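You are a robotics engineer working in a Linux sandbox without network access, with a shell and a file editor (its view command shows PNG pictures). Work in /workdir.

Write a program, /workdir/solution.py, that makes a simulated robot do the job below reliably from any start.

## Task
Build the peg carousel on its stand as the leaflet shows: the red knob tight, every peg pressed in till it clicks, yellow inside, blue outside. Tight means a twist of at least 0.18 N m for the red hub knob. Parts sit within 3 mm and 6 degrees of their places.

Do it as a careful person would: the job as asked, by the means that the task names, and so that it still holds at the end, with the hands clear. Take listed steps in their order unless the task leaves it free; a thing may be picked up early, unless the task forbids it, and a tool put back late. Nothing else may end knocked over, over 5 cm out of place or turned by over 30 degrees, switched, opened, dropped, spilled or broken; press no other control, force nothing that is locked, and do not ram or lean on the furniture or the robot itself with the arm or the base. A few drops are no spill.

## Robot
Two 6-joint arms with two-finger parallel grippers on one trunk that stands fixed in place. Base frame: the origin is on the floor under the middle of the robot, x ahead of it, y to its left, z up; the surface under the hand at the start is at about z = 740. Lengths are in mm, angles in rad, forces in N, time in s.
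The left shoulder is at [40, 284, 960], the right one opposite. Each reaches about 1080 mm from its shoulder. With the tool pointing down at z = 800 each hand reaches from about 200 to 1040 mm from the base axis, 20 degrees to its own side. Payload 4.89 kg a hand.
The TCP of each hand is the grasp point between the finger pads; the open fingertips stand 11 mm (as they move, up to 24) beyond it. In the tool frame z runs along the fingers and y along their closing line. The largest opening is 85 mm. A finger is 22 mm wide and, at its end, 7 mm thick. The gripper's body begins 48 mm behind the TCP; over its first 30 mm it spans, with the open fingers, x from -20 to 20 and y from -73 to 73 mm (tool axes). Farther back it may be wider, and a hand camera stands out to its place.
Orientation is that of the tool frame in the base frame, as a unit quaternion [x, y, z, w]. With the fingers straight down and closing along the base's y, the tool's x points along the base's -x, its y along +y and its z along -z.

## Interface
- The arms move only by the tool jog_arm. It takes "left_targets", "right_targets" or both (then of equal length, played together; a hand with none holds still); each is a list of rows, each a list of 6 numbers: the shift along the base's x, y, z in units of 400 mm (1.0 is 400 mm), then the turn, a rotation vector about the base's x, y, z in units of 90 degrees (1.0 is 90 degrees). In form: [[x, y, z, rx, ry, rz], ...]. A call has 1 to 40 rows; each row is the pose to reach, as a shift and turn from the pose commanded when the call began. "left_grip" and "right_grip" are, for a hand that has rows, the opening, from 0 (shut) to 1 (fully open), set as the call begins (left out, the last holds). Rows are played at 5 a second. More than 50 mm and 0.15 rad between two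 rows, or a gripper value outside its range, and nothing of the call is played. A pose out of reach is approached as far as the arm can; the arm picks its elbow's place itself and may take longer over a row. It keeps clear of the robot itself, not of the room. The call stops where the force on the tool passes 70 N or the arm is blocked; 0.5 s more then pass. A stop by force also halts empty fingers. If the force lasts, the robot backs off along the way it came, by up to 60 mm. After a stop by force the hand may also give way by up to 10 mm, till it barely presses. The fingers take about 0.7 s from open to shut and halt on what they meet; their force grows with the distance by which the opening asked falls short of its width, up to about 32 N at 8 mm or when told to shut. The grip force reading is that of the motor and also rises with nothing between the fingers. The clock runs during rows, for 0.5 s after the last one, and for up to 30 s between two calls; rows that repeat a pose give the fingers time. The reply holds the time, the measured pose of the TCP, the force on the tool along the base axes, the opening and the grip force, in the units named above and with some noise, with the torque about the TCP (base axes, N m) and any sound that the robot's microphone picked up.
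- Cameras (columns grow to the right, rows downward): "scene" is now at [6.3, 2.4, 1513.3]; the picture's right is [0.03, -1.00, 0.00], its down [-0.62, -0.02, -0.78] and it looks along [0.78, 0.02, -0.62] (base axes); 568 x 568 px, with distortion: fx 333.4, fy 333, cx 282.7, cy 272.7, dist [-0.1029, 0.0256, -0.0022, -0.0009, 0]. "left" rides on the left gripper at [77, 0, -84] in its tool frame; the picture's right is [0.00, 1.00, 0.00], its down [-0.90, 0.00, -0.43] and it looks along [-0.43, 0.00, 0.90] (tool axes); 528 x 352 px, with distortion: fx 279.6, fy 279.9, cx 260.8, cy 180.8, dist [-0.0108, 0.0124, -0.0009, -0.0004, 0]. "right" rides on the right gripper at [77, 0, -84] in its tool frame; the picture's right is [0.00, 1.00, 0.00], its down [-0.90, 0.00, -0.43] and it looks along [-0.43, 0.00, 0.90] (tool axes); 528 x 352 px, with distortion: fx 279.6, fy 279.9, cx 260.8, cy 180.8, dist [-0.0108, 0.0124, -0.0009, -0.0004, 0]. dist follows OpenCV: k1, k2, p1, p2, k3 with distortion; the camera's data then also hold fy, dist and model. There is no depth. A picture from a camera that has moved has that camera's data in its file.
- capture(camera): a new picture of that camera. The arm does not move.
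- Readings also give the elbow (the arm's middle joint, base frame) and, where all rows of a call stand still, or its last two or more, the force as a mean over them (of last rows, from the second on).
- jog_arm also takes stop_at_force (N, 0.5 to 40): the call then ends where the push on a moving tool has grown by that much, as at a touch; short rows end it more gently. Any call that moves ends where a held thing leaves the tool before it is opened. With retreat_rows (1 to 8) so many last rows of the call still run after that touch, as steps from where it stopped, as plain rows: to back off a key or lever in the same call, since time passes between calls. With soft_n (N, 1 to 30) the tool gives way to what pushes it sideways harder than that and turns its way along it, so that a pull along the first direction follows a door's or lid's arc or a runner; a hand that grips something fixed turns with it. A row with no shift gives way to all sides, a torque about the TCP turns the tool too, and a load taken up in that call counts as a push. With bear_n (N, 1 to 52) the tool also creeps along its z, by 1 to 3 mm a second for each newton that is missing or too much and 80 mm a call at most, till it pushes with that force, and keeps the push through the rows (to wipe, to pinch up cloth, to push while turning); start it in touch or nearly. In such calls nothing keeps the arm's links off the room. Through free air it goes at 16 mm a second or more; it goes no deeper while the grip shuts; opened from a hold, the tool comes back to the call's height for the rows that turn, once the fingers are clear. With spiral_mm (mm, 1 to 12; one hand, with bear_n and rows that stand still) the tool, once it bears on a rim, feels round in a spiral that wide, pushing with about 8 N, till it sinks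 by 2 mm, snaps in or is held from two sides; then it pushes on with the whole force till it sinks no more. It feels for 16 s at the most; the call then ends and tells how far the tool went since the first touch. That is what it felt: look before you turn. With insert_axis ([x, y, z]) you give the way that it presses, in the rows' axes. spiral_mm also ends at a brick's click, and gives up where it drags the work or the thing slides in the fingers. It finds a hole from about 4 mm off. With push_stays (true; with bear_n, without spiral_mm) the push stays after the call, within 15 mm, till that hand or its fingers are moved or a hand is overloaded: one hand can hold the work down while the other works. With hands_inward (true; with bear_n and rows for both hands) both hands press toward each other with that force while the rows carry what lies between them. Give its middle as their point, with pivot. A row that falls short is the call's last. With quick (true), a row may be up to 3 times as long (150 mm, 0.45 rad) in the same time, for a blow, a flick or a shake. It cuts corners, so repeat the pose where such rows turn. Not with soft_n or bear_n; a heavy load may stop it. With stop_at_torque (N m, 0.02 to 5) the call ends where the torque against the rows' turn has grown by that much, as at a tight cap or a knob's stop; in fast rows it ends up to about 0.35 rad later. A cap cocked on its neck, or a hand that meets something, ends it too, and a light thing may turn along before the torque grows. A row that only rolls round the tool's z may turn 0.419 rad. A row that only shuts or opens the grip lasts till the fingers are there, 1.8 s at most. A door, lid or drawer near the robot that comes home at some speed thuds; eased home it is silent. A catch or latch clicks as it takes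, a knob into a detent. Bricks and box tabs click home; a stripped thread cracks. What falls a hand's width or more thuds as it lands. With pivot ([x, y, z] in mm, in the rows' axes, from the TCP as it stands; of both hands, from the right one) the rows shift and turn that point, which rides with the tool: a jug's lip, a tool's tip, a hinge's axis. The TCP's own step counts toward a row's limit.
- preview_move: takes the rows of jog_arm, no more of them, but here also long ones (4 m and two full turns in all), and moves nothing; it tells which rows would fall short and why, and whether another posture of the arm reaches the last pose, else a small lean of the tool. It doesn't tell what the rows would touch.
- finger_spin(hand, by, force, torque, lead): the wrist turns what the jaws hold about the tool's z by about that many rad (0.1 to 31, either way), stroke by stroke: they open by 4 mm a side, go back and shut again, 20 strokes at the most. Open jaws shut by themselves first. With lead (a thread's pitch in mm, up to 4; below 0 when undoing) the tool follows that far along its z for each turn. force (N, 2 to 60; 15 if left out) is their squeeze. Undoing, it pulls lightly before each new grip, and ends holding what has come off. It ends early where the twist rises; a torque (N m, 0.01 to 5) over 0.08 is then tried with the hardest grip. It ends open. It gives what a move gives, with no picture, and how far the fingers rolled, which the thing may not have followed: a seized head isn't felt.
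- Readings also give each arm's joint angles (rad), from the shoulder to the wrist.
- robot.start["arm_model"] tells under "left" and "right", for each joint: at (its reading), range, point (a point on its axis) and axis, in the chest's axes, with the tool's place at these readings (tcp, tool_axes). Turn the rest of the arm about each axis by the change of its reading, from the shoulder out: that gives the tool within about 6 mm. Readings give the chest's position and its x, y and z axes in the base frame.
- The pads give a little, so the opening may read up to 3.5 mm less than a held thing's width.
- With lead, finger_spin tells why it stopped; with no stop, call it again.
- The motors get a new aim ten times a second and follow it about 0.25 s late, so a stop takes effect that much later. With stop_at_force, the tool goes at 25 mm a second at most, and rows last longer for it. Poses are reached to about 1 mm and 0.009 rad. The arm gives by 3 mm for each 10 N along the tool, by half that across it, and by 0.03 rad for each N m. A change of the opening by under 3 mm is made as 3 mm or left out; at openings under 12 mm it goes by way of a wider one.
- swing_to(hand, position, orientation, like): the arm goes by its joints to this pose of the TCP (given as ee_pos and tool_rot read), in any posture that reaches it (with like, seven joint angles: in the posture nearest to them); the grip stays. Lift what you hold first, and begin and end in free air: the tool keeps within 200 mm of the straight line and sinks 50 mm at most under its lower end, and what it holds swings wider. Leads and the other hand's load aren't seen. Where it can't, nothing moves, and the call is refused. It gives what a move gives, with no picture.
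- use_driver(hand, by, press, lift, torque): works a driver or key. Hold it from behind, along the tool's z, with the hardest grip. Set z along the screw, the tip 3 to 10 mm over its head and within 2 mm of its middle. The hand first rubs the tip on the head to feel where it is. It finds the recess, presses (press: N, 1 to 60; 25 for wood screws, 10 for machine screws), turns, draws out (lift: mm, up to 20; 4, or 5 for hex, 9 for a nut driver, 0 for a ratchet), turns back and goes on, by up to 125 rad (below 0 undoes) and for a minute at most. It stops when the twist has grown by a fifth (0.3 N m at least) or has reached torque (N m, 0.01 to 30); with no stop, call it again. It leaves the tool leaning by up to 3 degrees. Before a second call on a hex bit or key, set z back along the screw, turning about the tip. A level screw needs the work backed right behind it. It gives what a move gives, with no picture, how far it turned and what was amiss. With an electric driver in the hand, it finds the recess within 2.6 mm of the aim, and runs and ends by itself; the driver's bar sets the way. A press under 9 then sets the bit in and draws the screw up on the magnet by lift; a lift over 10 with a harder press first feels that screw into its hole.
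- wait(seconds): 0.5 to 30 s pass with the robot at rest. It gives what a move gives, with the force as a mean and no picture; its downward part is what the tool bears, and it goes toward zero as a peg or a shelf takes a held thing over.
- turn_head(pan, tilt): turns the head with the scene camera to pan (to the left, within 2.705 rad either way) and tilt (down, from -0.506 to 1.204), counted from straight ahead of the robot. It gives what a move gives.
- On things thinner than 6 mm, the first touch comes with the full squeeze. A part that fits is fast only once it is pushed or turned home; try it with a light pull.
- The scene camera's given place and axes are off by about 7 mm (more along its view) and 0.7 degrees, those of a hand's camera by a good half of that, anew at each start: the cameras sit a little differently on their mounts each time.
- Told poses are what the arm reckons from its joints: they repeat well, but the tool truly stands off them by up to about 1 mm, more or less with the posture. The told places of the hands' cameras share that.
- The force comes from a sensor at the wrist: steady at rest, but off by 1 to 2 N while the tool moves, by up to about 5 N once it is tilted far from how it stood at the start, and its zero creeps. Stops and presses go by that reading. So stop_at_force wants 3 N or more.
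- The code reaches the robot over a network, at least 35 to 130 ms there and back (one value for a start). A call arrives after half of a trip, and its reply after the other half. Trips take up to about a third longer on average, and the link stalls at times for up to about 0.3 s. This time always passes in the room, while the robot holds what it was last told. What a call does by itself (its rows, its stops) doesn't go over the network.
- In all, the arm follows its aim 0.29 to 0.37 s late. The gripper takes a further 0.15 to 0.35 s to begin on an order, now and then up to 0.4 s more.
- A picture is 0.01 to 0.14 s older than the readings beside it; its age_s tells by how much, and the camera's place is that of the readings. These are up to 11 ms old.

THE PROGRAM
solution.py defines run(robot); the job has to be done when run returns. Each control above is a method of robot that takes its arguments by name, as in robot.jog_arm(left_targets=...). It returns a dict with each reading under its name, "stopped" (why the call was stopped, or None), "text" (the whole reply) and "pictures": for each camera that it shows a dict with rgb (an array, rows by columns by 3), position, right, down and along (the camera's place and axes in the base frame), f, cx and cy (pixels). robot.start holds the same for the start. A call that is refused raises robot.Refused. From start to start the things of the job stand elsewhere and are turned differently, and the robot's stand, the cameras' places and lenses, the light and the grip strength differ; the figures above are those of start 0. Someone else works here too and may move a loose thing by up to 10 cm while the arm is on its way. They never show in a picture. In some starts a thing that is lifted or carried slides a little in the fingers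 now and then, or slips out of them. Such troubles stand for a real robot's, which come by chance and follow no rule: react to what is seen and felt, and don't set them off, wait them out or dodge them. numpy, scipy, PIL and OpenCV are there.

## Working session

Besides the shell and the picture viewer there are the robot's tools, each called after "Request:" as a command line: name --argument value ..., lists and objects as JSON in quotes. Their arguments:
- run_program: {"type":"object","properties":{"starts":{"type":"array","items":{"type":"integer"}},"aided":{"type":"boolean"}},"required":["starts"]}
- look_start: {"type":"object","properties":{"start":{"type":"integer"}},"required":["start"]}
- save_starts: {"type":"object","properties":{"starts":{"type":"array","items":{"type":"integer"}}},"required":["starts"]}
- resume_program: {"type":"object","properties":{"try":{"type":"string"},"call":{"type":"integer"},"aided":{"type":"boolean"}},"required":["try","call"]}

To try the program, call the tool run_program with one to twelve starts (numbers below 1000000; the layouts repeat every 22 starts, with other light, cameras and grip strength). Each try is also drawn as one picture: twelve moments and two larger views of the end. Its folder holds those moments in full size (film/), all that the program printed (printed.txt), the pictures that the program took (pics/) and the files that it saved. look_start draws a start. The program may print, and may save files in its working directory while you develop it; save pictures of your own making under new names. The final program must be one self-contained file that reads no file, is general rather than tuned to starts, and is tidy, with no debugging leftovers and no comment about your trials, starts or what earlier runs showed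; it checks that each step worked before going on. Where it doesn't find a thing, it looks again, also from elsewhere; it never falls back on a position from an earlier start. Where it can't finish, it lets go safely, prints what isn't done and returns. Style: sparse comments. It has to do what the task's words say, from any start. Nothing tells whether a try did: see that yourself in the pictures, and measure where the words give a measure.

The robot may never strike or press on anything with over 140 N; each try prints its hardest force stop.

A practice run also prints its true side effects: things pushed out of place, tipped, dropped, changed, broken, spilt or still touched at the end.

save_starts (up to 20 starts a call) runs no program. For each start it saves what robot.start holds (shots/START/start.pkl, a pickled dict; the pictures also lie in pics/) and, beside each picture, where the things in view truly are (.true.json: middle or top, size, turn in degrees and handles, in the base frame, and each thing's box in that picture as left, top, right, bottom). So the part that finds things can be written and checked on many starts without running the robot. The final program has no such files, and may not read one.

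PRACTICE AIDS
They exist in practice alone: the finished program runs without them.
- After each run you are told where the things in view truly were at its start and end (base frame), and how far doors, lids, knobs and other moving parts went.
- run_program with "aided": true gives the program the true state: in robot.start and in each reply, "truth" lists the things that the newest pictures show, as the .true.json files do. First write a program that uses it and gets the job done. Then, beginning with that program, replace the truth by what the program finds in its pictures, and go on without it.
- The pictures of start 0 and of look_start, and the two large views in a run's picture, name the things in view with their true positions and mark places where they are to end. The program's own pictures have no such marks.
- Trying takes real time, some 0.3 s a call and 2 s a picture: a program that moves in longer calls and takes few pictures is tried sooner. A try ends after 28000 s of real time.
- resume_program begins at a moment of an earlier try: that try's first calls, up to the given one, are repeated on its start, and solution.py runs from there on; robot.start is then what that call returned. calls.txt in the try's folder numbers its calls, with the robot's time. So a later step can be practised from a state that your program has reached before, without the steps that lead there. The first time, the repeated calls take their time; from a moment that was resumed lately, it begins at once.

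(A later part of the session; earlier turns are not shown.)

```bash
cd /workdir; cat src/47_plan.py
```

```text
WIDTH = {"arm": 12.0, "disc": 31.0, "knob": 31.5, "peg": 12.0}
OPEN = {"arm": 20.0, "disc": 44.0, "knob": 45.0, "peg": 24.0}
STANDOFF = {"arm": 30.0, "disc": 34.0, "knob": 30.0, "peg": 42.0}
LIFT = {"arm": 22.0, "disc": 36.0, "knob": 22.0, "peg": 19.0}
HANDLES = {"arm": [(18, 0, 12), (114, 0, 12), (0, 0, EYE_HEIGHT), (131, 0, SOCKET_HEIGHT)],
           "disc": circle(36, 3, n=8), "knob": circle(7, KNOB_HEIGHT, n=8), "peg": np.zeros((0, 3)),
           "block": box_points((-52, 0, 52), (-30, 30), (BLOCK_HEIGHT,))}
Way = namedtuple("Way", "cost part hand grasp goal")
Slide = namedtuple("Slide", "thing hand start stroke pushes")
HOVER = 8.0
BLOCK_LEEWAY = 38.0
SHUT = gripper_balls(0)
LEANS = np.arange(-55, 51, 5) * DEG
# How a fallen part is put down to bring it nearer to upright. An arm let go past its balance tips on by itself.
RIGHTED = {("arm", 1): laid("arm", 15, 39), ("arm", 2): laid("arm", 15, -39), ("arm", 3): laid("arm", 17, 129),
           ("knob", 1): RESTS["knob"][0], ("knob", 2): RESTS["knob"][1],
           ("peg", 1): RESTS["peg"][0], ("peg", 2): RESTS["peg"][0]}


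def pinch(yaw, lean, lowest, level, width):
    """A tool pose with the fingers down to lowest, and their pads centred on the z axis at level."""
    sin, cos, height = abs(np.sin(lean)), np.cos(lean), level - lowest
    back = -11 * cos - height * sin / cos
    front = min(-11 * cos + height * cos / max(sin, 1e-6), back + 22 / cos)
    tips = (-np.sign(lean) * (back + front) / 2, 0, lowest + 11 * sin)
    return flat(0, 0, 0, yaw) @ tool_pose(tips, 0, lean) @ flat(0, 0, -fingertip(width))


@cache
def grasps(kind, rest):
    """Tool poses in the frame of a part that rests in this way, and what speaks against each."""
    found, all_round = [], kind in ("disc", "knob") and not rest
    for lean, yaw in itertools.product(LEANS, np.arange(0, 2, 1 / 16 if all_round else 1) * np.pi):
        if all_round:
            found.append((pinch(yaw, lean, 5, 12, 31), 0))
        elif kind == "knob":
            head = apply(RESTS[kind][rest], MIDDLES[kind])
            found.append((tool_pose(head, yaw, lean) @ flat(0, 0, 2 - fingertip(31)), 0))
            found.append((pinch(yaw, lean, 2, 9, 31), 10))
        elif kind == "arm":
            grasp = pinch(yaw, lean, 9.5, 14, 12) if rest else pinch(yaw, lean, 2.5, 11, 12)
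            found += [(flat(x, 0, 0) @ grasp, 2 * yaw + extra) for x, extra in ((-26, 0), (32, 30), (-43, 30))]
        elif rest:
            places = ((16, 0, 0), (26, 0, 0), (0, 0, 0), (-14, 0, 0), (28, 5, 4), (28, -5, 4))
            found += [(flat(x, y, z) @ pinch(yaw, lean, 2, 11, 12), abs(x - 16) + 20 * z) for x, y, z in places]
        else:
            found += [(pinch(yaw, lean, lowest, lowest + 14, 12), lowest - 44) for lowest in (44, 55)]
    return inverse(RESTS[kind][rest]) @ np.array([pose for pose, _ in found]), np.array([cost for _, cost in found])


def backed(T, kind):
    """Where the open fingers stand before they slide over a thing."""
    along = T[..., :3, 2]
    return shifted(T, along * STANDOFF[kind] / np.minimum(along[..., 2:], -0.6))


def cheapest(cost):
    return np.unravel_index(cost.argmin(), cost.shape) if np.isfinite(cost).any() else None


class Reach:
    """What it costs each hand to hold a part with each grasp at each of some poses."""

    def __init__(self, planner, part, poses, upright=False, among=slice(None), without=()):
        self.hands, kind = planner.hands, part.kind
        self.grasps, cost = (values[among] for values in grasps(kind, part.rest))
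        self.tools = np.array(poses)[:, None] @ self.grasps
        self.stages = np.array([self.tools, backed(self.tools, kind), shifted(self.tools, LIFT[kind] * UP)])
        lean = np.arccos(np.minimum(-self.tools[..., 2, 2], 1)) / DEG
        self.cost = np.array([cost + lean + self.strain(hand) for hand in self.hands])
        self.cost[:, lean > (1 if upright else 62)] = np.inf
        self.obstacles = [planner.obstacles(hand, [part, *without], parked=True) for hand in self.hands]
        self.balls, self.checked = gripper_balls(OPEN[kind]), set()

    def strain(self, hand):
        q = hand.kin.joints(self.tools)
        within = hand.kin.reaches(self.stages, 0.05).all(0)
        strain = 30 * np.maximum(0.6 - q[..., 2], 0) + 4 * np.maximum(abs(q[..., 5]) - 1.6, 0) + abs(q[..., 5])
        return np.where(within, strain, np.inf)

    def confirm(self, h, p, g):
        """Whether an entry stands as it is; one that is cramped gets dearer."""
        if (h, p, g) in self.checked:
            return True
        self.checked.add((h, p, g))
        room = np.inf
        for T in self.stages[:, p, g]:
            if room > 0:
                room = min(room, self.hands[h].room(T, self.balls, self.obstacles[h]))
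        if room < 1.5:
            self.cost[h, p, g] += 25 if room > 0 else np.inf
        return room >= 1.5

    def least(self):
        while (best := cheapest(self.cost)) and not self.confirm(*best):
            pass
        return self.cost.min()

    def best_grasps(self, count=10):
        best = set()
        for h, cost in enumerate(self.cost):
            order = np.argwhere(np.isfinite(cost))[np.argsort(cost[np.isfinite(cost)])]
            found = set()
            for p, g in order:
                if len(found) < count and g not in found and (self.confirm(h, p, g) or np.isfinite(cost[p, g])):
                    found.add(g)
            best |= found
        return best


class Planner:
    def __init__(self, bench, hands):
        self.bench, self.hands = bench, hands

    @staticmethod
    def parked(hand):
        return tool_pose((400, 560 if hand.side == "left" else -560, 1100), 0)

    def obstacles(self, hand, without=(), parked=False):
        other = self.hands[self.hands[0] is hand]
        pose = self.parked(other) if parked else other.pose
        things = [t for t in self.bench.things + self.bench.doubted if t not in without and t is not hand.held]
        return Obstacles(things, np.vstack([carried(pose, other.load()), other.links(pose)]))

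    def route(self, hand, goal):
        """Rows to a pose that keep clear of everything, or None. The room asked for grows away from both ends."""
        kin, balls, obstacles = hand.kin, hand.load(), self.obstacles(hand)
        ends = [(T, min(hand.room(T, balls, obstacles), 6) - 2) for T in (hand.aim, goal)]

        def clear(stops, margin):
            for a, b in zip(stops, stops[1:]):
                for T in kin.sweep(a, b, 0.5):
                    needed = min(room + margin / 180 * np.dot(gap_between(T, end), (1, 100)) for end, room in ends)
                    if hand.room(T, balls, obstacles) < min(needed, margin):
                        return False
            return True

        def way_up(T, level, margin):
            away = unit((T[:3, 3] - self.bench.stand.middle) * (1, 1, 0))
            for shift in (None, -50 * T[:3, 2], 40 * away + 15 * UP, 90 * away + 15 * UP, *circle(70, 5, n=12)):
                stops = [T] if shift is None else [T, shifted(T, shift)]
                stops += [kin.raised(stops[-1], level)] if level > stops[-1][2, 3] else []
                if kin.reaches(np.array(stops))[1:].all() and clear(stops, margin):
                    return stops
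            return None

        for margin, height in itertools.product((22, 10), (0, 150, 200, 260, 330, 400)):
            up, down = (way_up(T, TABLE + height, margin) for T in (hand.aim, goal))
            if up and down and clear([up[-1], down[-1]], margin):
                stops = up + down[::-1]
                return np.concatenate([kin.sweep(a, b, margin / 22) for a, b in zip(stops, stops[1:])] + [[goal]])
        return None

    def viewpoints(self, hand, point, distance, yaw=0.0, lean=0.0, aside=0.0, firm=1.0, unlike=()):
        """Tool poses that show a point, the best first. yaw counts from the line out of the shoulder."""
        out, hub = np.arctan2(*(point - hand.kin.shoulder)[1::-1]), self.bench.stand.middle
        poses, costs = [], []
        for y, l in itertools.product(np.arange(-165, 166, 15) * DEG, np.arange(-60, 61, 10) * DEG):
            centred = tool_pose(point, out + y, l)
            for tilt, farther in itertools.product((0, -0.2, 0.25), (0, 50, 110)):
                ray = unit(CAMERA_AXIS + (tilt, aside, 0))
                poses.append(shifted(centred, -centred[:3, :3] @ (CAMERA_PLACE + (distance + farther) * ray)))
                costs.append(firm * (abs(y - yaw) + abs(l - lean)) + abs(tilt) + farther / 200)
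        poses = np.array(poses)
        sights = unit(poses[:, :3, 3] + poses[:, :3, :3] @ CAMERA_PLACE - point)
        costs += np.arccos(np.minimum(sights[:, 2], 1)) ** 2
        for view in unlike:
            costs += 3 * np.maximum(0.45 - np.linalg.norm(sights - unit(view.eye - point), axis=1), 0)
        if point[2] < hub[2] - 30:
            past_rim = point + sights * (hub[2] - point[2]) / np.maximum(sights[:, 2:], 0.1) - hub
            costs += np.maximum(STAND_RADIUS + 45 - np.linalg.norm(past_rim, axis=1), 0) / 12
        poses = poses[np.argsort(costs)]
        balls, obstacles = gripper_balls(85), self.obstacles(hand)
        poses = poses[hand.kin.reaches(poses, 0.08) & (poses[:, 2, 3] > TABLE + 140)]
        return (T for T in poses if hand.room(T, balls, obstacles) > 24)

    def uncluttered(self, part, poses):
        clutter = Obstacles([t for kind in RESTS for t in self.bench.loose(kind) if t is not part])
        return [pose for pose in poses if clutter.room(carried(pose, BALLS[part.kind]), 1, -np.inf) > 0]

    def carry(self, part, goals, upright=False):
        """The best way to take a part to one of these poses, or None."""
        goals = self.uncluttered(part, goals)
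        if not goals:
            return None
        here, there = Reach(self, part, [part.pose]), Reach(self, part, goals, upright)
        while best := cheapest(here.cost + there.cost):
            h, p, g = best
            if here.confirm(h, 0, g) and there.confirm(h, p, g):
                return Way(here.cost[h, 0, g] + there.cost[best], part, self.hands[h], here.grasps[g], goals[p])
        return None

    def stopover(self, part, goals, upright=False):
        """Like carry, but to a resting place from which another grasp gets it to a goal."""
        goals = self.uncluttered(part, goals)
        taking = goals and Reach(self, part, [part.pose]).best_grasps()
        giving = taking and Reach(self, part, goals, upright).best_grasps()
        spots = giving and self.resting_places(part, RESTS[part.kind][part.rest])
        if not spots:
            return None
        among = sorted(taking | giving)
        here, between = Reach(self, part, [part.pose], among=among), Reach(self, part, spots, among=among)
        there = Reach(self, part, goals, upright, among)
        while True:
            first, second = here.cost + between.cost, between.cost + 2 * there.cost.min(1, keepdims=True)
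            total = first.min((0, 2)) + second.min((0, 2)) + np.arange(len(spots)) * 10 / len(spots)
            if not np.isfinite(total).any():
                return None
            s = total.argmin()
            (h, g), (h2, g2) = cheapest(first[:, s]), cheapest(second[:, s])
            if (here.confirm(h, 0, g) and there.confirm(h2, there.cost[h2, :, g2].argmin(), g2)
                    and between.confirm(h, s, g) and between.confirm(h2, s, g2)):
                return Way(total[s], part, self.hands[h], here.grasps[g], spots[s])

    def righting(self, part):
        """The next move toward standing a fallen part up again, or None."""
        if (part.kind, part.rest) not in RIGHTED:
            return None
        goals = self.resting_places(part, RIGHTED[part.kind, part.rest], 60.0)[:300]
        for alike in turned_round(part.pose, 8 if (part.kind, part.rest) == ("knob", 2) else 1):
            part.pose = alike
            if way := self.carry(part, goals):
                return way
        return self.stopover(part, goals)

    def clearing(self, part):
        """A way to take a peg that hems a part in to a hole farther off, or None."""
        def apart(pose):
            return round(np.linalg.norm(pose[:2, 3] - part.middle[:2]))

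        pegs = [peg for peg in self.bench.loose("peg") if peg is not part and not peg.rest]
        pegs.sort(key=lambda peg: apart(peg.pose))
        groups = (pegs[:count] for count in range(len(pegs) + 1))
        in_the_way = next((g for g in groups if Reach(self, part, [part.pose], without=g).least() < np.inf), [])
        for peg in reversed(in_the_way):
            holes = sorted(self.resting_places(peg, RESTS["peg"][0]), key=apart, reverse=True)
            for distance, poses in itertools.groupby(holes, apart):
                if distance > apart(peg.pose) + 10 and (way := self.carry(peg, list(poses))):
                    return way
        return None

    def resting_places(self, part, rest, spacing=35.0):
        """Free holes of the block for an upright peg, else free spots on the table, the nearest first."""
        bench = self.bench
        if rest is RESTS["peg"][0]:
            holes = [hole for hole in bench.holes() if not bench.peg_in(hole)]
            return self.uncluttered(part, [pose for hole in holes for pose in turned_round(hole, 8)])
        points = level_grid(bench.stand.middle, 480, spacing, TABLE).reshape(-1, 3)
        points = points[bench.on_bare_table(points, 30) & (np.linalg.norm(points[:, :2], axis=1) < 900)]
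        points = points[np.argsort(np.linalg.norm(points - part.middle, axis=1))]
        if not len(points):
            return []
        turns = 12 if part.kind == "arm" or part.rest else 4
        poses = np.array([pose @ rest for point in points for pose in turned_round(frame(point), turns)])
        balls, obstacles = BALLS[part.kind], Obstacles([t for t in bench.things if t is not part])
        spread = np.einsum("pij,bj->pbi", poses[:, :3, :3], balls[:, :3]) + poses[:, None, :3, 3]
        poses = poses[bench.on_bare_table(spread, 26).all(1)]
        return [pose for pose in poses if obstacles.room(carried(pose, balls), 35, -np.inf) >= 35]

    def touches(self, points, without=()):
        """Hands, and poses in which their shut fingertips come down to one of these points, the best first."""
        options, angles = [], list(itertools.product(np.arange(-165, 166, 15) * DEG, np.arange(-60, 51, 5) * DEG))
        for hand, point in itertools.product(self.hands, points):
            out = np.arctan2(*(point - hand.kin.shoulder)[1::-1])
            poses = np.array([shifted(pinch(out + yaw, lean, 0, 0.01, 0), point) for yaw, lean in angles])
            within = hand.kin.reaches(poses, 0.05) & hand.kin.reaches(shifted(poses, HOVER * UP), 0.05)
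            options += [(abs(lean) + abs(np.sin(yaw)) / 3 + abs(yaw) / 20, hand, pose)
                        for (yaw, lean), pose, ok in zip(angles, poses, within) if ok]
        obstacles = {hand: self.obstacles(hand, without, parked=True) for hand in self.hands}
        options.sort(key=lambda option: option[0])
        clear = ((hand, pose) for _, hand, pose in options
                 if all(hand.room(T, SHUT, obstacles[hand]) > 2 for T in (pose, shifted(pose, HOVER * UP))))
        return list(itertools.islice(clear, 40))

    def drag(self, part):
        """A way to slide a part, or its block, to where the part is easier to get at, or None."""
        bench, hub = self.bench, self.bench.stand.middle
        thing = next((block for block in bench.all("block") if part in bench.riders(block)), part)
        moving, home = [thing, *bench.riders(thing)], thing.pose
        others, balls = Obstacles([t for t in bench.things if t not in moving]), carried(home, BALLS[thing.kind])
        needed = min(others.room(balls, 5, -np.inf), 4) - 1
        tops = balls[:, :3] + balls[:, 3:] * UP
        handles = tops[tops[:, 2] > tops[:, 2].max() - 4][::2] if thing.rest else apply(home, HANDLES[thing.kind])
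        on_top = [(hand, start, False) for hand, start in self.touches(handles, [thing])]

        def prospect(pull):
            bench.move(thing, shifted(home, pull))
            cost = Reach(self, part, [part.pose]).least()
            distance = min(np.linalg.norm(part.middle - hand.kin.shoulder) for hand in self.hands)
            covered = max(STAND_RADIUS + 40 - np.linalg.norm(part.middle - hub), 0)
            bench.move(thing, home)
            return min(cost, 200) + distance / 5 + covered

        def allowed(pull):
            if thing is not part and np.linalg.norm(thing.dragged + pull) > BLOCK_LEEWAY:
                return False
            if thing.middle[2] > hub[2] and np.linalg.norm(thing.middle + pull - hub) > STAND_RADIUS - 20:
                return False
            return all(others.room(balls + np.r_[k / 5 * pull, 0], 5, -np.inf) > needed for k in range(1, 6))

        def from_behind(pull):
            points = thing.middle - np.arange(0, 120, 2)[:, None] * unit(pull)
            points[:, 2] = max((balls[:, 2] - balls[:, 3]).mean() + 5, TABLE + 3)
            gaps = (np.linalg.norm(points[:, None, :2] - balls[:, :2], axis=2) - balls[:, 3]).min(1)
            return [(hand, start, True) for hand, start in self.touches(points[gaps > 16][:1])]

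        lengths = (75, 40, 20) if thing is part and thing.middle[2] < TABLE + 20 else (22, 15)
        for pull in sorted(filter(allowed, np.vstack([circle(length, 0, n=12) for length in lengths])), key=prospect):
            for hand, start, pushes in from_behind(pull) + on_top if thing.rest else on_top:
                stroke = pull + 7 * pushes * unit(pull)
                path, obstacles = straight(start, shifted(start, stroke), 12), self.obstacles(hand, moving, parked=True)
                if (hand.kin.reaches(shifted(path, HOVER * UP)).all()
                        and all(hand.room(T, SHUT, obstacles) > 2 for T in [*path, shifted(path[-1], HOVER * UP)])):
                    return Slide(thing, hand, start, stroke, pushes)
        return None
```

```bash
cd /workdir; cat src/10_geometry.py
```

```text
"""Builds the peg carousel: arms, locking disc, knob, yellow pegs, blue pegs.

Lengths are in mm and angles in rad. Poses are 4 x 4 matrices in the base frame.
"""
import itertools
from collections import namedtuple
from contextlib import suppress
from functools import cache, cached_property

import cv2
import numpy as np
from scipy.optimize import least_squares
from scipy.spatial.transform import Rotation

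DEG = np.pi / 180
UP = np.array([0.0, 0.0, 1.0])
TABLE = 740.0

# The stand's frame lies on top of its two rings, with x through the hub's far right pin.
STAND_HEIGHT = 88.0
STAND_RADIUS = 168.0
RING_EDGES = (86.8, 102.8, 146.6, 162.6)
RING_HEIGHT = 2.5
PIN_CIRCLE = 24.0
PIN_TOP = 14.0
LUG_TOP = 12.0
LUG_OUTLINE = ((35.5, -12.5), (41.6, -16.0), (45.6, 0.0), (41.6, 16.0), (35.5, 12.5))
POST_TOP = 45.0
ARM_SEAT, DISC_SEAT, KNOB_SEAT = 0.8, 17.0, 33.0
EYE_HEIGHT = 15.0
SOCKET_HEIGHT = 16.0
SOCKETS = {"yellow": 71.0, "blue": 131.0}
DISC_HEIGHT = 16.0
KNOB_HEIGHT = 18.0
PEG_HEIGHT = 76.0
STEM = 10.0
BLOCK_HEIGHT = 16.0
BLOCK_HOLES = list(itertools.product((-78, -26, 26, 78), (-60, 0, 60)))

SHOULDER = np.array([60.0, -420.0, 960.0])
UPPER_ARM, FOREARM, SIDE_OFFSET, WRIST, TOOL = 425.0, 392.0, 134.0, 100.0, 242.0
JOINT_LOW = np.array([-1.6, -1.2, 0.25, -0.9, 0.3, -2.99])
JOINT_HIGH = np.array([1.6, 1.9, 2.6, 4.6, np.pi - 0.3, 2.99])
CAMERA_PLACE = np.array([77.0, 0.0, -84.0])
CAMERA_AXIS = np.array([-0.4305, 0.0, 0.9026])


def wrap(angle, period=2 * np.pi):
    return (angle + period / 2) % period - period / 2


def unit(v):
    return v / np.maximum(np.linalg.norm(v, axis=-1, keepdims=True), 1e-9)


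def frame(place=(0, 0, 0), turn=(0, 0, 0)):
    T = np.eye(4)
    T[:3, :3] = cv2.Rodrigues(np.array(turn, float))[0]
    T[:3, 3] = place
    return T


def flat(x, y, z, yaw=0.0):
    return frame((x, y, z), (0, 0, yaw))


def inverse(T):
    return np.linalg.inv(T)


def apply(T, points):
    return np.asarray(points, float) @ T[:3, :3].T + T[:3, 3]


def shifted(T, by):
    T = T.copy()
    T[..., :3, 3] += by
    return T


def yaw_of(T):
    return np.arctan2(T[1, 0], T[0, 0])


def turned_round(pose, n):
    return [pose @ flat(0, 0, 0, k * 2 * np.pi / n) for k in range(n)]


def turn_between(A, B):
    return Rotation.from_matrix(B[..., :3, :3] @ np.swapaxes(A[..., :3, :3], -1, -2)).as_rotvec()


def gap_between(A, B):
    return np.linalg.norm(A[:3, 3] - B[:3, 3]), np.linalg.norm(turn_between(A, B))


def tool_pose(place, yaw, lean=0.0):
    """Fingers down, then leaning toward yaw. A lean below 0 raises the camera."""
    return flat(*place, yaw) @ frame(turn=(0, np.pi - lean, 0))


def straight(A, B, step=40.0, turn_step=0.12):
    shift, turn = B[:3, 3] - A[:3, 3], turn_between(A, B)
    n = max(1, int(np.ceil(max(np.linalg.norm(shift) / step, np.linalg.norm(turn) / turn_step))))
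    t = np.arange(1, n + 1)[:, None] / n
    path = shifted(np.repeat(A[None], n, 0), t * shift)
    path[:, :3, :3] = Rotation.from_rotvec(t * turn).as_matrix() @ A[:3, :3]
    return path


class Kinematics:
    """Elbow-up kinematics of one arm; the left arm mirrors the right one."""

    def __init__(self, side):
        self.mirror = np.diag([1.0, 1.0 if side == "right" else -1.0, 1.0, 1.0])
        self.shoulder = apply(self.mirror, SHOULDER)

    def joints(self, T):
        """Joint angles for tool poses; the elbow's is 0 for those out of reach."""
        T = self.mirror @ T @ self.mirror
        z = T[..., :3, 2]
        w = T[..., :3, 3] - TOOL * z - SHOULDER
        span = np.maximum(np.hypot(w[..., 0], w[..., 1]), SIDE_OFFSET)
        pan = np.arctan2(w[..., 1], w[..., 0]) - np.arcsin(SIDE_OFFSET / span)
        c, s = np.cos(pan), np.sin(pan)
        lean = np.arctan2(c * z[..., 0] + s * z[..., 1], -z[..., 2])
        swing = np.arccos(np.clip(c * z[..., 1] - s * z[..., 0], -1, 1))
        link = np.stack([c * np.cos(lean), s * np.cos(lean), np.sin(lean)], -1)
        roll = np.arctan2((link * T[..., :3, 1]).sum(-1), -(link * T[..., :3, 0]).sum(-1))
        out = np.sqrt(span ** 2 - SIDE_OFFSET ** 2) - WRIST * np.cos(lean)
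        up = w[..., 2] - WRIST * np.sin(lean)
        stretch = (out ** 2 + up ** 2 - UPPER_ARM ** 2 - FOREARM ** 2) / (2 * UPPER_ARM * FOREARM)
        elbow = np.arccos(np.clip(stretch, -1, 1))
        lift = np.arctan2(out, up) - np.arctan2(FOREARM * np.sin(elbow), UPPER_ARM + FOREARM * np.cos(elbow))
        return np.stack([pan, lift, elbow, lift + elbow + lean, swing, roll], -1)

    def reaches(self, T, spare=0.0):
        q = self.joints(T)
        return ((q > JOINT_LOW + spare) & (q < JOINT_HIGH - spare)).all(-1)

    def raised(self, T, level):
        """This pose brought up to a level, and as much nearer as it takes to reach it."""
        inward = unit((self.shoulder - T[:3, 3]) * (1, 1, 0))
        poses = np.array([shifted(T, (level - T[2, 3]) * UP + k * inward) for k in range(0, 300, 10)])
        return poses[self.reaches(poses).argmax()]

    def sweep(self, A, B, pace=1.0):
        """Rows from A to B along a line in joint space, easing in and out."""
        a, b = self.joints(A), self.joints(B)
        fine = self.forward(np.linspace(a, b, 21))[0]
        rows = 20 * max(np.linalg.norm(np.diff(fine[:, :3, 3], axis=0), axis=1).max() / 46,
                        np.linalg.norm(turn_between(fine[:-1], fine[1:]), axis=1).max() / 0.138)
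        steps = np.r_[0.3, 0.7, np.ones(max(0, int(rows / pace - 1))), 0.7, 0.3]
        path = self.forward(a + (b - a) * (np.cumsum(steps) / steps.sum())[:, None])[0]
        return np.concatenate([path[:-1], [B]])

    def forward(self, q):
        """Tool poses, and points along the links, for rows of joint angles."""
        pan, lift, elbow, pitch, swing, roll = np.atleast_2d(q).T[..., None]
        out = np.hstack([np.cos(pan), np.sin(pan), 0 * pan])
        across = np.cross(UP, out)
        lean = pitch - lift - elbow
        link = out * np.cos(lean) + UP * np.sin(lean)
        z = (out * np.sin(lean) - UP * np.cos(lean)) * np.sin(swing) + across * np.cos(swing)
        x = -link * np.cos(roll) - np.cross(z, link) * np.sin(roll)
        middle = SHOULDER + UPPER_ARM * (out * np.sin(lift) + UP * np.cos(lift))
        end = middle + FOREARM * (out * np.sin(lift + elbow) + UP * np.cos(lift + elbow))
        corner = end + SIDE_OFFSET * across
        wrist = corner + WRIST * link
        T = np.repeat(np.eye(4)[None], len(z), 0)
        T[:, :3] = np.stack([x, np.cross(z, x), z, wrist + TOOL * z], -1)
        links = [middle + t * (end - middle) for t in np.linspace(0, 1, 7)]
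        links += [(end + corner) / 2, corner, corner + WRIST / 2 * link, wrist]
        return self.mirror @ T @ self.mirror, apply(self.mirror, np.stack(links, 1))


def fingertip(opening):
    """How far the fingertips stand beyond the TCP."""
    return float(np.interp(opening, (0, 12, 30, 50, 70, 85), (24.0, 24.2, 23.4, 20.9, 16.3, 11.0)))


def carried(T, balls):
    return np.c_[apply(T, balls[:, :3]), balls[:, 3]]


def gripper_balls(opening):
    """The gripper as balls (x, y, z, radius) in the tool frame, with more spare room farther back."""
    tip, half, balls = fingertip(opening), opening / 2, []
    for s in (-1, 1):
        for x in (-9, -4.5, 0, 4.5, 9):
            balls += [(x, s * (half + y), tip - z, 2.2) for y, z in ((2, 2), (5, 2), (2, 7), (11, 9), (11, 13))]
        for x in (-7.5, 0, 7.5):
            balls += [(x, s * (half + y), tip - z, 4) for y in (4, 9.5) for z in (13, 20, 27, 34)]
        heel = np.array([s * (half + 26), tip - 49])
        knuckle = np.array([s * np.interp(opening, (0, 45, 85), (56, 62, 65)), -62 - 0.28 * opening])
        for x in (-9, 9):
            balls += [(x, s * (half + 10), tip - 44, 11), (x, s * (half / 2 + 11), tip / 2 - 50, 12)]
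            balls += [(x * 0.8, *(heel + t * (knuckle - heel)), 12) for t in np.linspace(0, 1, 5)]
    balls += [(0, y, z, 24) for y in (-20, 0, 20) for z in (-70, -88)]
    balls += [(24 * np.cos(a), 24 * np.sin(a), -114, 21) for a in np.arange(8) * np.pi / 4]
    balls += [(0, 0, z, 46) for z in (-140, -170, -200)]
    balls += [(-42, y, z, 19) for y in (-8, 8) for z in (-93, -108)]
    balls += [(82, 0, -99, 27), (56, 0, -115, 14)]
    return np.array(balls, float)


def prism(half_x, half_y, radius, bottom, top, x=0.0, y=0.0):
    """An upright box with rounded sides; with no half sizes it is a cylinder."""
    return np.array([x, y, (bottom + top) / 2, half_x, half_y, (top - bottom) / 2, radius], float)


def circle(radius, z, x=0.0, y=0.0, n=32):
    a = np.arange(n) * 2 * np.pi / n
    return np.stack([x + radius * np.cos(a), y + radius * np.sin(a), z + 0 * a], -1)


def corners(solid):
    x, y, z, half_x, half_y, half_z, radius = solid
    if radius:
        return np.vstack([circle(radius, z + s * half_z, x, y, 32 if radius < 20 else 72) for s in (-1, 1)])
    return np.array(list(itertools.product((-1, 1), repeat=3))) * (half_x, half_y, half_z) + (x, y, z)


def line_of_balls(start, end, radius):
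    n = int(np.linalg.norm(np.subtract(end, start)) / radius) + 2
    return np.c_[np.linspace(start, end, n), np.full(n, radius)]


def ring_of_balls(ring, z, radius):
    n = int(2 * np.pi * ring / (1.5 * radius)) + 1
    return np.c_[circle(ring, z, n=n), np.full(n, radius)]


SOLIDS = {
    "arm": [prism(0, 0, 8.8, 0, EYE_HEIGHT), prism(65.5, 5.9, 0, 0, 12.5, 65.5), prism(8, 3.7, 0, 2, 10, 139)]
    + [prism(0, 0, 7.4, 0, SOCKET_HEIGHT, x) for x in SOCKETS.values()],
    "disc": [prism(0, 0, 46, 0, 3), prism(0, 0, 15.5, 0, DISC_HEIGHT)],
    "knob": [prism(0, 0, 16, 0, KNOB_HEIGHT)],
    "peg": [prism(8.5, 6, 0, STEM, 46), prism(6.5, 6, 0, 46, PEG_HEIGHT), prism(0, 0, 3, 0, STEM)],
    "block": [prism(100, 82, 0, 0, BLOCK_HEIGHT)],
    "stand": [prism(0, 0, STAND_RADIUS, -15, -RING_HEIGHT), prism(0, 0, 163, -RING_HEIGHT, 0),
              prism(0, 0, 46.5, 0, PIN_TOP), prism(0, 0, 4, 0, POST_TOP), prism(0, 0, 50, -STAND_HEIGHT, -15)]
    + [prism(0, 0, 21, -STAND_HEIGHT, -15, *leg[:2]) for leg in circle(124, 0, n=24)[5::6]],
    "leaflet": [prism(95 - 0.29 * z, 212, 0, z, z + 16, 92 + 0.29 * z) for z in range(0, 260, 16)],
}
BALLS = {
    "arm": np.vstack([line_of_balls((0, 0, 8), (140, 0, 8), 8), (0, 0, 9, 9)]),
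    "disc": np.vstack([ring_of_balls(42, 4, 4), ring_of_balls(24, 7, 7), (0, 0, 12, 12)]),
    "knob": ring_of_balls(8, 9, 9),
    "peg": np.vstack([line_of_balls((0, 0, 18), (0, 0, 69), 8), (0, 0, 4, 4)]),
    "block": np.vstack([line_of_balls((-92, y, 8), (92, y, 8), 8) for y in np.linspace(-74, 74, 7)]),
}
MIDDLES = {"arm": (69, 0, 6), "disc": (0, 0, 8), "knob": (0, 0, 12), "peg": (0, 0, 38)}


def laid(kind, height, roll=0, pitch=0):
    """A part's pose when it is turned about its middle, which lies that high over the origin."""
    return frame((0, 0, height), (roll * DEG, 0, 0)) @ frame(turn=(0, pitch * DEG, 0)) @ inverse(frame(MIDDLES[kind]))


# The ways in which each part can rest on a level top; the first is upright.
RESTS = {
    "arm": [laid("arm", 6), laid("arm", 8.2, 90), laid("arm", 8.2, -90), laid("arm", 10, 180)],
    "disc": [laid("disc", 8), laid("disc", 8, 180)],
    "knob": [laid("knob", 12), laid("knob", 16, 0, 90), laid("knob", 6, 0, 180)],
    "peg": [laid("peg", 38), laid("peg", 7.2, 0, 93), laid("peg", 6.2, 90, 90)],
}


class Thing:
    def __init__(self, kind, pose, colour):
        self.kind, self.pose, self.colour = kind, pose, colour
        self.name = f"{colour} {kind}"
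        self.fitted_to = None
        self.dragged = np.zeros(3)

    @property
    def middle(self):
        return apply(self.pose, MIDDLES.get(self.kind, (0, 0, 0)))

    @property
    def rest(self):
        likeness = [pose[2, :3] @ self.pose[2, :3] for pose in RESTS.get(self.kind, [self.pose])]
        likeness[0] -= 0.45 * (self.kind == "peg")
        return int(np.argmax(likeness))


class Obstacles:
    def __init__(self, things, balls=()):
        solids = [(t.pose @ frame(s[:3]), s[3:]) for t in things for s in SOLIDS[t.kind]]
        self.poses = np.array([pose for pose, _ in solids]).reshape(-1, 4, 4)
        self.sizes = np.array([size for _, size in solids]).reshape(-1, 4)
        self.balls = np.reshape(balls, (-1, 4))

    def _distances(self, points, which):
        poses, sizes = self.poses[which], self.sizes[which, None]
        d = np.abs((points - poses[:, None, :3, 3]) @ poses[:, :3, :3]) - sizes[..., :3]
        x, y, z = d[..., 0], d[..., 1], d[..., 2]
        side = np.hypot(np.maximum(x, 0), np.maximum(y, 0)) + np.minimum(np.maximum(x, y), 0) - sizes[..., 3]
        return np.hypot(np.maximum(side, 0), np.maximum(z, 0)) + np.minimum(np.maximum(side, z), 0)

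    def room(self, balls, enough=25.0, floor=TABLE):
        """The least gap between these balls and anything else, up to enough."""
        centres, radii = balls[:, :3], balls[:, 3]
        gap = min(enough, (centres[:, 2] - radii).min() - floor)
        middle = centres.mean(0)
        extent = (np.linalg.norm(centres - middle, axis=1) + radii).max()
        near = self._distances(middle[None], slice(None))[:, 0] < extent + gap
        if near.any():
            gap = min(gap, (self._distances(centres, near) - radii).min())
        others = self.balls[np.linalg.norm(self.balls[:, :3] - middle, axis=1) < extent + gap + self.balls[:, 3]]
        if len(others):
            gap = min(gap, (np.linalg.norm(centres - others[:, None, :3], axis=2) - radii - others[:, 3:]).min())
        return gap
```

```bash
cd /workdir; cat src/50_job.py
```

```text
# How far above its seat a part meets its pin, post or hole, and how far once it has gone on or in.
MOUTH = {"arm": PIN_TOP, "disc": POST_TOP - DISC_SEAT, "knob": POST_TOP - KNOB_SEAT + 1, "peg": STEM}
ENTERED = {"arm": 2.5, "disc": 2.5, "knob": 10.0, "peg": 8.0}


def has_entered(part, goal):
    offset = part.pose[:3, 3] - goal[:3, 3]
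    return np.hypot(*offset[:2]) < 4 and abs(offset[2]) < ENTERED[part.kind] and gap_between(part.pose, goal)[1] < 0.22


class Worker:
    """Looking, travelling and handling, common to all steps of the job."""

    def __init__(self, robot):
        self.robot = robot
        self.hands = [Hand(robot, side) for side in ("left", "right")]
        self.bench = self.planner = None

    def travel(self, hand, goal, opening=None):
        """Goes to a pose, with the fingers no wider on the way than need be."""
        widening = 0 if opening is None else opening - hand.opening
        if widening < -2:
            hand.set_opening(opening)
        path = self.planner.route(hand, goal)
        if path is None:
            raise Setback(f"the {hand.side} hand has no clear way")
        if not hand.play(path) or gap_between(hand.pose, goal)[0] > 5:
            hand.aim = hand.pose
            hand.check_hold()
            raise Setback(f"the {hand.side} hand was stopped on its way")
        if widening > 2:
            hand.set_opening(opening)

    def park(self, hand):
        if gap_between(hand.aim, Planner.parked(hand))[0] > 5:
            self.travel(hand, Planner.parked(hand))

    def make_way_for(self, hand):
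        self.park(self.hands[self.hands[0] is hand])

    def nearer_hand(self, point):
        return min(self.hands, key=lambda hand: np.linalg.norm(point - hand.kin.shoulder))

    def look_at(self, point, distance, hand=None, **wishes):
        """A list with one view of a point, or with none if no hand can be brought there."""
        hand = hand or self.nearer_hand(point)
        self.make_way_for(hand)
        for pose in itertools.islice(self.planner.viewpoints(hand, point, distance, **wishes), 5):
            if self.planner.route(hand, pose) is not None:
                self.travel(hand, pose, 85)
                return [hand.look()]
        return []

    def look_round(self, point, distance):
        views = []
        for yaw in (-70, 0, 70):
            views += self.look_at(point, distance, yaw=yaw * DEG, unlike=views)
        return views

    def look_aside(self, hand):
        """A view from a little to one side, or None if there is no room."""
        balls, obstacles = hand.load(), self.planner.obstacles(hand)
        for up, aside in itertools.product((0, 25), (22, -22)):
            pose = shifted(hand.aim, aside * hand.aim[:3, 1] + up * UP)
            if hand.kin.reaches(pose) and hand.room(pose, balls, obstacles) > 4 and hand.line(pose, 12):
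                return hand.look()
        return None

    def find_stand(self):
        views = [View(self.robot.start["pictures"][hand.side], hand.pose, hand.opening) for hand in self.hands]
        for (x, y, yaw), (hand, side) in itertools.product(((620, 400, 0), (620, 330, -0.7), (520, 520, 0.7)),
                                                           zip(self.hands, (1, -1))):
            place, score = spot_stand(views)
            if score > 0.4:
                self.bench = Bench(frame(place))
                self.planner = Planner(self.bench, self.hands)
                return
            hand.play(hand.kin.sweep(hand.aim, tool_pose((x, side * y, 1150), side * yaw, 40 * DEG)))
            views.append(hand.look())
        raise Setback("the stand is not to be seen")

    def calibrate(self, hand):
        """Finds the stand's pose, and how this hand's camera sits and shows colours."""
        stand, views = self.bench.stand, []
        for distance, yaw, lean, aside in ((300, 0, -20, 0.3), (300, -50, 0, -0.3), (220, -105, 0, 0.15),
                                           (210, 0, 10, 0.0), (300, 50, 0, 0.3), (220, 105, 0, -0.15)):
            views += self.look_at(stand.middle, distance, hand, yaw=yaw * DEG, lean=lean * DEG, aside=aside, firm=3)
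        if len(views) < 3:
            raise Setback(f"the {hand.side} hand cannot get a look at the stand")
        mount, pose, share = calibrate(views, frame(spot_stand(views)[0]))
        if share < 0.5:
            raise Setback("the stand is not where it seemed to be")
        hand.mount, hand.gain = mount, hand.gain * white_balance(views, pose)
        if self.bench.fitted("arm"):
            self.bench.move(stand, flat(*pose[:3, 3], yaw_of(stand.pose)))
            return
        far_right = self.bench.facing - 30 * DEG
        yaw = far_right + wrap(hub_yaw(views, pose) - far_right, 60 * DEG)
        stand.pose, _ = fit_pose(lambda at, reach: [shape_edges(view, at, LUGS, "lug", reach) for view in views],
                                 pose @ flat(0, 0, 0, yaw), (0, 0, 0, 0, 0, 0.05), (2, 1.5))
        for view in views:
            view.rgb *= np.float32(white_balance([view], pose))
            self.bench.map_ground(view)

    def around_stand(self, bearings, radius):
        angles = self.bench.facing + np.array(bearings) * DEG
        return [self.bench.stand.middle + (radius * np.cos(a), radius * np.sin(a), -STAND_HEIGHT) for a in angles]

    def survey(self, point, hand=None):
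        views = self.look_at(np.r_[point[:2], TABLE], 330, hand, firm=0.15)
        for view in views:
            self.bench.notice(view)
        return views

    def get_bearings(self):
        if not self.bench:
            self.find_stand()
        for hand, side in zip(self.hands[::-1], (-1, 1)):
            self.calibrate(hand)
            for point in self.around_stand(side * np.array([115, 85, 50]), 310):
                self.survey(point, hand)
        self.bench.find_leaflet()
        self.search([block.middle for block in self.bench.all("block")])

    def search(self, likely):
        """Looks at these places, then all round, till every part is accounted for."""
        bench = self.bench
        points = [bench.stand.middle, *self.around_stand((-140, -100, -65, -30, 30, 65, 100, 140, 180), 260),
                  *self.around_stand((125, 95, 65, 40, -40, -65, -95, -125), 450),
                  *self.around_stand((-60, -100, -140, 180, 140, 100, 60), 135)]
        if likely:
            points.sort(key=lambda point: np.linalg.norm(point - likely[0]))
        for point in likely + points:
            overview = self.survey(point) if bench.missing() else []
            for sort in bench.missing() if overview else ():
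                spot = bench.spot_stray(overview, *sort) if sort in bench.missing() else None
                views = [] if spot is None else self.look_round(spot[:3, 3], 240)
                for view in views:
                    bench.notice(view)
                if views and sort in bench.missing():
                    bench.notice_stray(views, *sort, spot)
        bench.doubted.clear()

    def find_again(self, thing):
        self.bench.doubt(thing)
        self.search([thing.middle])

    def refit_stand(self, views):
        stand = self.bench.stand
        masks = [self.bench.hidden(view, stand) for view in views]
        pose, share = fit_pose(lambda at, reach: [ring_edges(v, at, reach, mask) for v, mask in zip(views, masks)],
                               stand.pose, (5, 5, 0, 0, 0, 0))
        if share < 0.35:
            raise Setback("the stand is not where it was", stand)
        self.bench.move(stand, pose)

    def refit_block(self, view):
        """Finds the block's pose anew, and returns the change."""
        block = self.bench.all("block")[0]
        pose, share = self.bench.fit([view], block, (5, 5, 0, 0, 0, 0.05), (9, 5, 3, 2))
        change = pose @ inverse(block.pose) if share > 0.7 else np.eye(4)
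        self.bench.move(block, change @ block.pose)
        return change

    def pick(self, way):
        """Closes the fingers on a part, after a last look at it."""
        hand, part, grasp = way.hand, way.part, way.grasp
        self.make_way_for(hand)
        self.travel(hand, backed(part.pose @ grasp, part.kind), OPEN[part.kind])
        give = (4, 4, 0, 0, 0, 0.05 if part.kind == "arm" or part.rest else 0)
        view = hand.look()
        if self.bench.in_view(view, part) > 0.3:
            pose, share = self.bench.fit([view], part, give, (9, 5, 3, 2), frame(part.middle))
            if share < (0.4 if part.rest else 0.55):
                raise Setback(f"the {part.name} is not where it was", part)
            part.pose = pose
        hand.line(backed(part.pose @ grasp, part.kind))
        if not hand.line(part.pose @ grasp, stop_at_force=6):
            if gap_between(hand.pose, part.pose @ grasp)[0] > 2.5:
                raise Setback(f"the fingers met something beside the {part.name}", part)
            hand.line(shifted(hand.pose, 1.5 * UP))
        hand.set_opening(0)
        if not -4 < hand.opening - WIDTH[part.kind] < 6:
            raise Setback(f"the fingers did not close on the {part.name}", part)
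        across = hand.pose[:3, 1]
        part.pose = shifted(part.pose, (hand.pose[:3, 3] - part.middle) @ across * across)
        pose, share = self.bench.fit([hand.look()], part, give, axes=frame(part.middle))
        part.pose = pose if share > 0.55 else part.pose
        hand.take(part)

    @staticmethod
    def lift(hand):
        if not hand.line(shifted(hand.aim, LIFT[hand.held.kind] * UP), stop_at_force=20):
            part, hand.held = hand.held, None
            raise Setback(f"the {part.name} did not come up", part)

    def check_grip(self, hand, view):
        """Finds how the held part sits in the fingers now."""
        part = hand.held
        hand.check_hold()
        pose, share = self.bench.fit([view], part, (0.5, 0.5, 0, 0, 0, 0), (3, 2))
        if share < 0.75:
            pads = hand.pose @ flat(0, 0, 12)
            slid, better = self.bench.fit([view], part, (3, 0.3, 5, 0.005, 0.1, 0.005), (12, 8, 5, 3, 2), pads)
            pose = slid if better > share + 0.15 else pose
        part.pose = pose
        hand.take(part)

    @staticmethod
    def lower(hand, goal, force=5):
        """Lowers the held part till it touches, and returns how far above the goal that is."""
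        hand.line(hand.over(goal, -9), stop_at_force=force)
        hand.check_hold()
        return hand.held.pose[2, 3] - goal[2, 3]

    def slip_on(self, hand, goal):
        """Lowers the held part into or onto its seat, feeling round if it stops on the rim."""
        part = hand.held
        hand.line(hand.over(goal, MOUTH[part.kind] + 3))
        if all(self.lower(hand, goal) > ENTERED[part.kind] for _ in range(2)):
            hand.play([hand.aim] * 2, bear_n=6, spiral_mm=3, insert_axis=[0, 0, -1])
            hand.ease()
            if hand.is_empty() or part.pose[2, 3] - goal[2, 3] > ENTERED[part.kind]:
                hand.line(hand.over(goal, LIFT[part.kind]), 8)
                raise Setback(f"the {part.name} did not go in")

    def tap_in(self, hand, hole):
        """Feels for a hole of the block by tapping with the held peg, since a spiral would drag the block along."""
        aside = hand.aim[:3, 1]
        taps = sorted(itertools.product(range(-6, 7, 2), (0, -1.5, 1.5)), key=lambda tap: np.hypot(tap[0], 3 * tap[1]))
        for x, y in taps[:13]:
            spot = shifted(hole, x * np.cross(aside, UP) + y * aside)
            hand.line(hand.over(spot, LIFT["peg"]))
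            if self.lower(hand, spot) < 7:
                return
            hand.line(hand.over(spot, LIFT["peg"]))
        raise Setback(f"the {hand.held.name} did not go into the block")

    @staticmethod
    def let_go(hand):
        kind, hand.held = hand.held.kind, None
        one_finger_below = abs(hand.pose[2, 1]) > 0.4
        hand.set_opening(hand.opening + 3.5 if one_finger_below else OPEN[kind])
        hand.line(backed(hand.aim, kind), 12)

    def set_down(self, hand, spot):
        part = hand.held
        self.travel(hand, hand.over(spot, LIFT[part.kind]))
        view = hand.look()
        self.check_grip(hand, view)
        if part.kind == "peg" and not part.rest:
            spot = self.refit_block(view) @ spot
            self.tap_in(hand, spot)
        else:
            self.lower(hand, spot, 4)
        self.let_go(hand)
        part.pose = spot

    def shift(self, way):
        """Takes a part to a resting place, if there is a way, and tells whether it did."""
        if way:
            fallen = way.part.rest
            self.pick(way)
            self.lift(way.hand)
            self.set_down(way.hand, way.goal)
            if fallen and way.part.kind != "peg":
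                self.find_again(way.part)
        return bool(way)

    def drag(self, part):
        """Slides a part, or the block it stands in, a little way with the fingertips, and tells whether it did."""
        plan = self.planner.drag(part)
        if plan:
            thing, hand, start, pull, pushes = plan
            self.make_way_for(hand)
            self.travel(hand, shifted(start, HOVER * UP), 0)
            if pushes:
                if hand.line(start, stop_at_force=5):
                    hand.line(shifted(start, pull), stop_at_force=12)
            elif not hand.line(shifted(start, -5 * UP), stop_at_force=3):
                pressed = shifted(hand.pose, -(5 if thing.kind == "block" else 2) * UP)
                hand.play([pressed, *straight(pressed, shifted(pressed, pull), 5)], stop_at_force=30)
            hand.line(shifted(hand.pose, HOVER * UP))
            self.bench.move(thing, shifted(thing.pose, pull))
            thing.dragged += pull
            self.find_again(part)
        return bool(plan)

    def put_away(self, hand):
        """Sets the held part down where there is room, or else on what lies below it."""
        part, balls, obstacles = hand.held, hand.load(), self.planner.obstacles(hand)

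        def suits(spot):
            down, up = (hand.over(spot, height) for height in (0, LIFT[part.kind]))
            return (hand.kin.reaches(np.array([down, up]), 0.05).all() and hand.room(up, balls, obstacles) > 4
                    and hand.room(down, gripper_balls(OPEN[part.kind]), obstacles) > 0)

        with suppress(Setback, StopIteration):
            self.set_down(hand, next(filter(suits, self.planner.resting_places(part, RESTS[part.kind][part.rest]))))
        if hand.held and not hand.is_empty():
            hand.line(shifted(hand.aim, (TABLE - hand.aim[2, 3]) * UP), stop_at_force=4)
            self.let_go(hand)

    def free_hands(self):
        """Empties the hands and takes them out from among the things. Returns the parts that they had."""
        parts = [hand.held for hand in self.hands if hand.held]
        for hand in self.hands:
            if hand.held and not hand.is_empty():
                self.put_away(hand)
            if hand.held:
                self.bench.things.remove(hand.held)
                hand.held = None
            if hand.room(hand.pose, hand.load(), self.planner.obstacles(hand)) < 6:
                hand.ease()
                hand.set_opening(hand.opening + 5)
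                hand.line(backed(hand.aim, "peg"), 10)
        return parts

    def recover(self, doubted):
        parts = self.free_hands()
        if doubted is self.bench.stand:
            self.calibrate(self.nearer_hand(doubted.middle))
        elif doubted:
            parts.append(doubted)
        for part in parts:
            self.bench.doubt(part)
        self.search([part.middle for part in parts])
```

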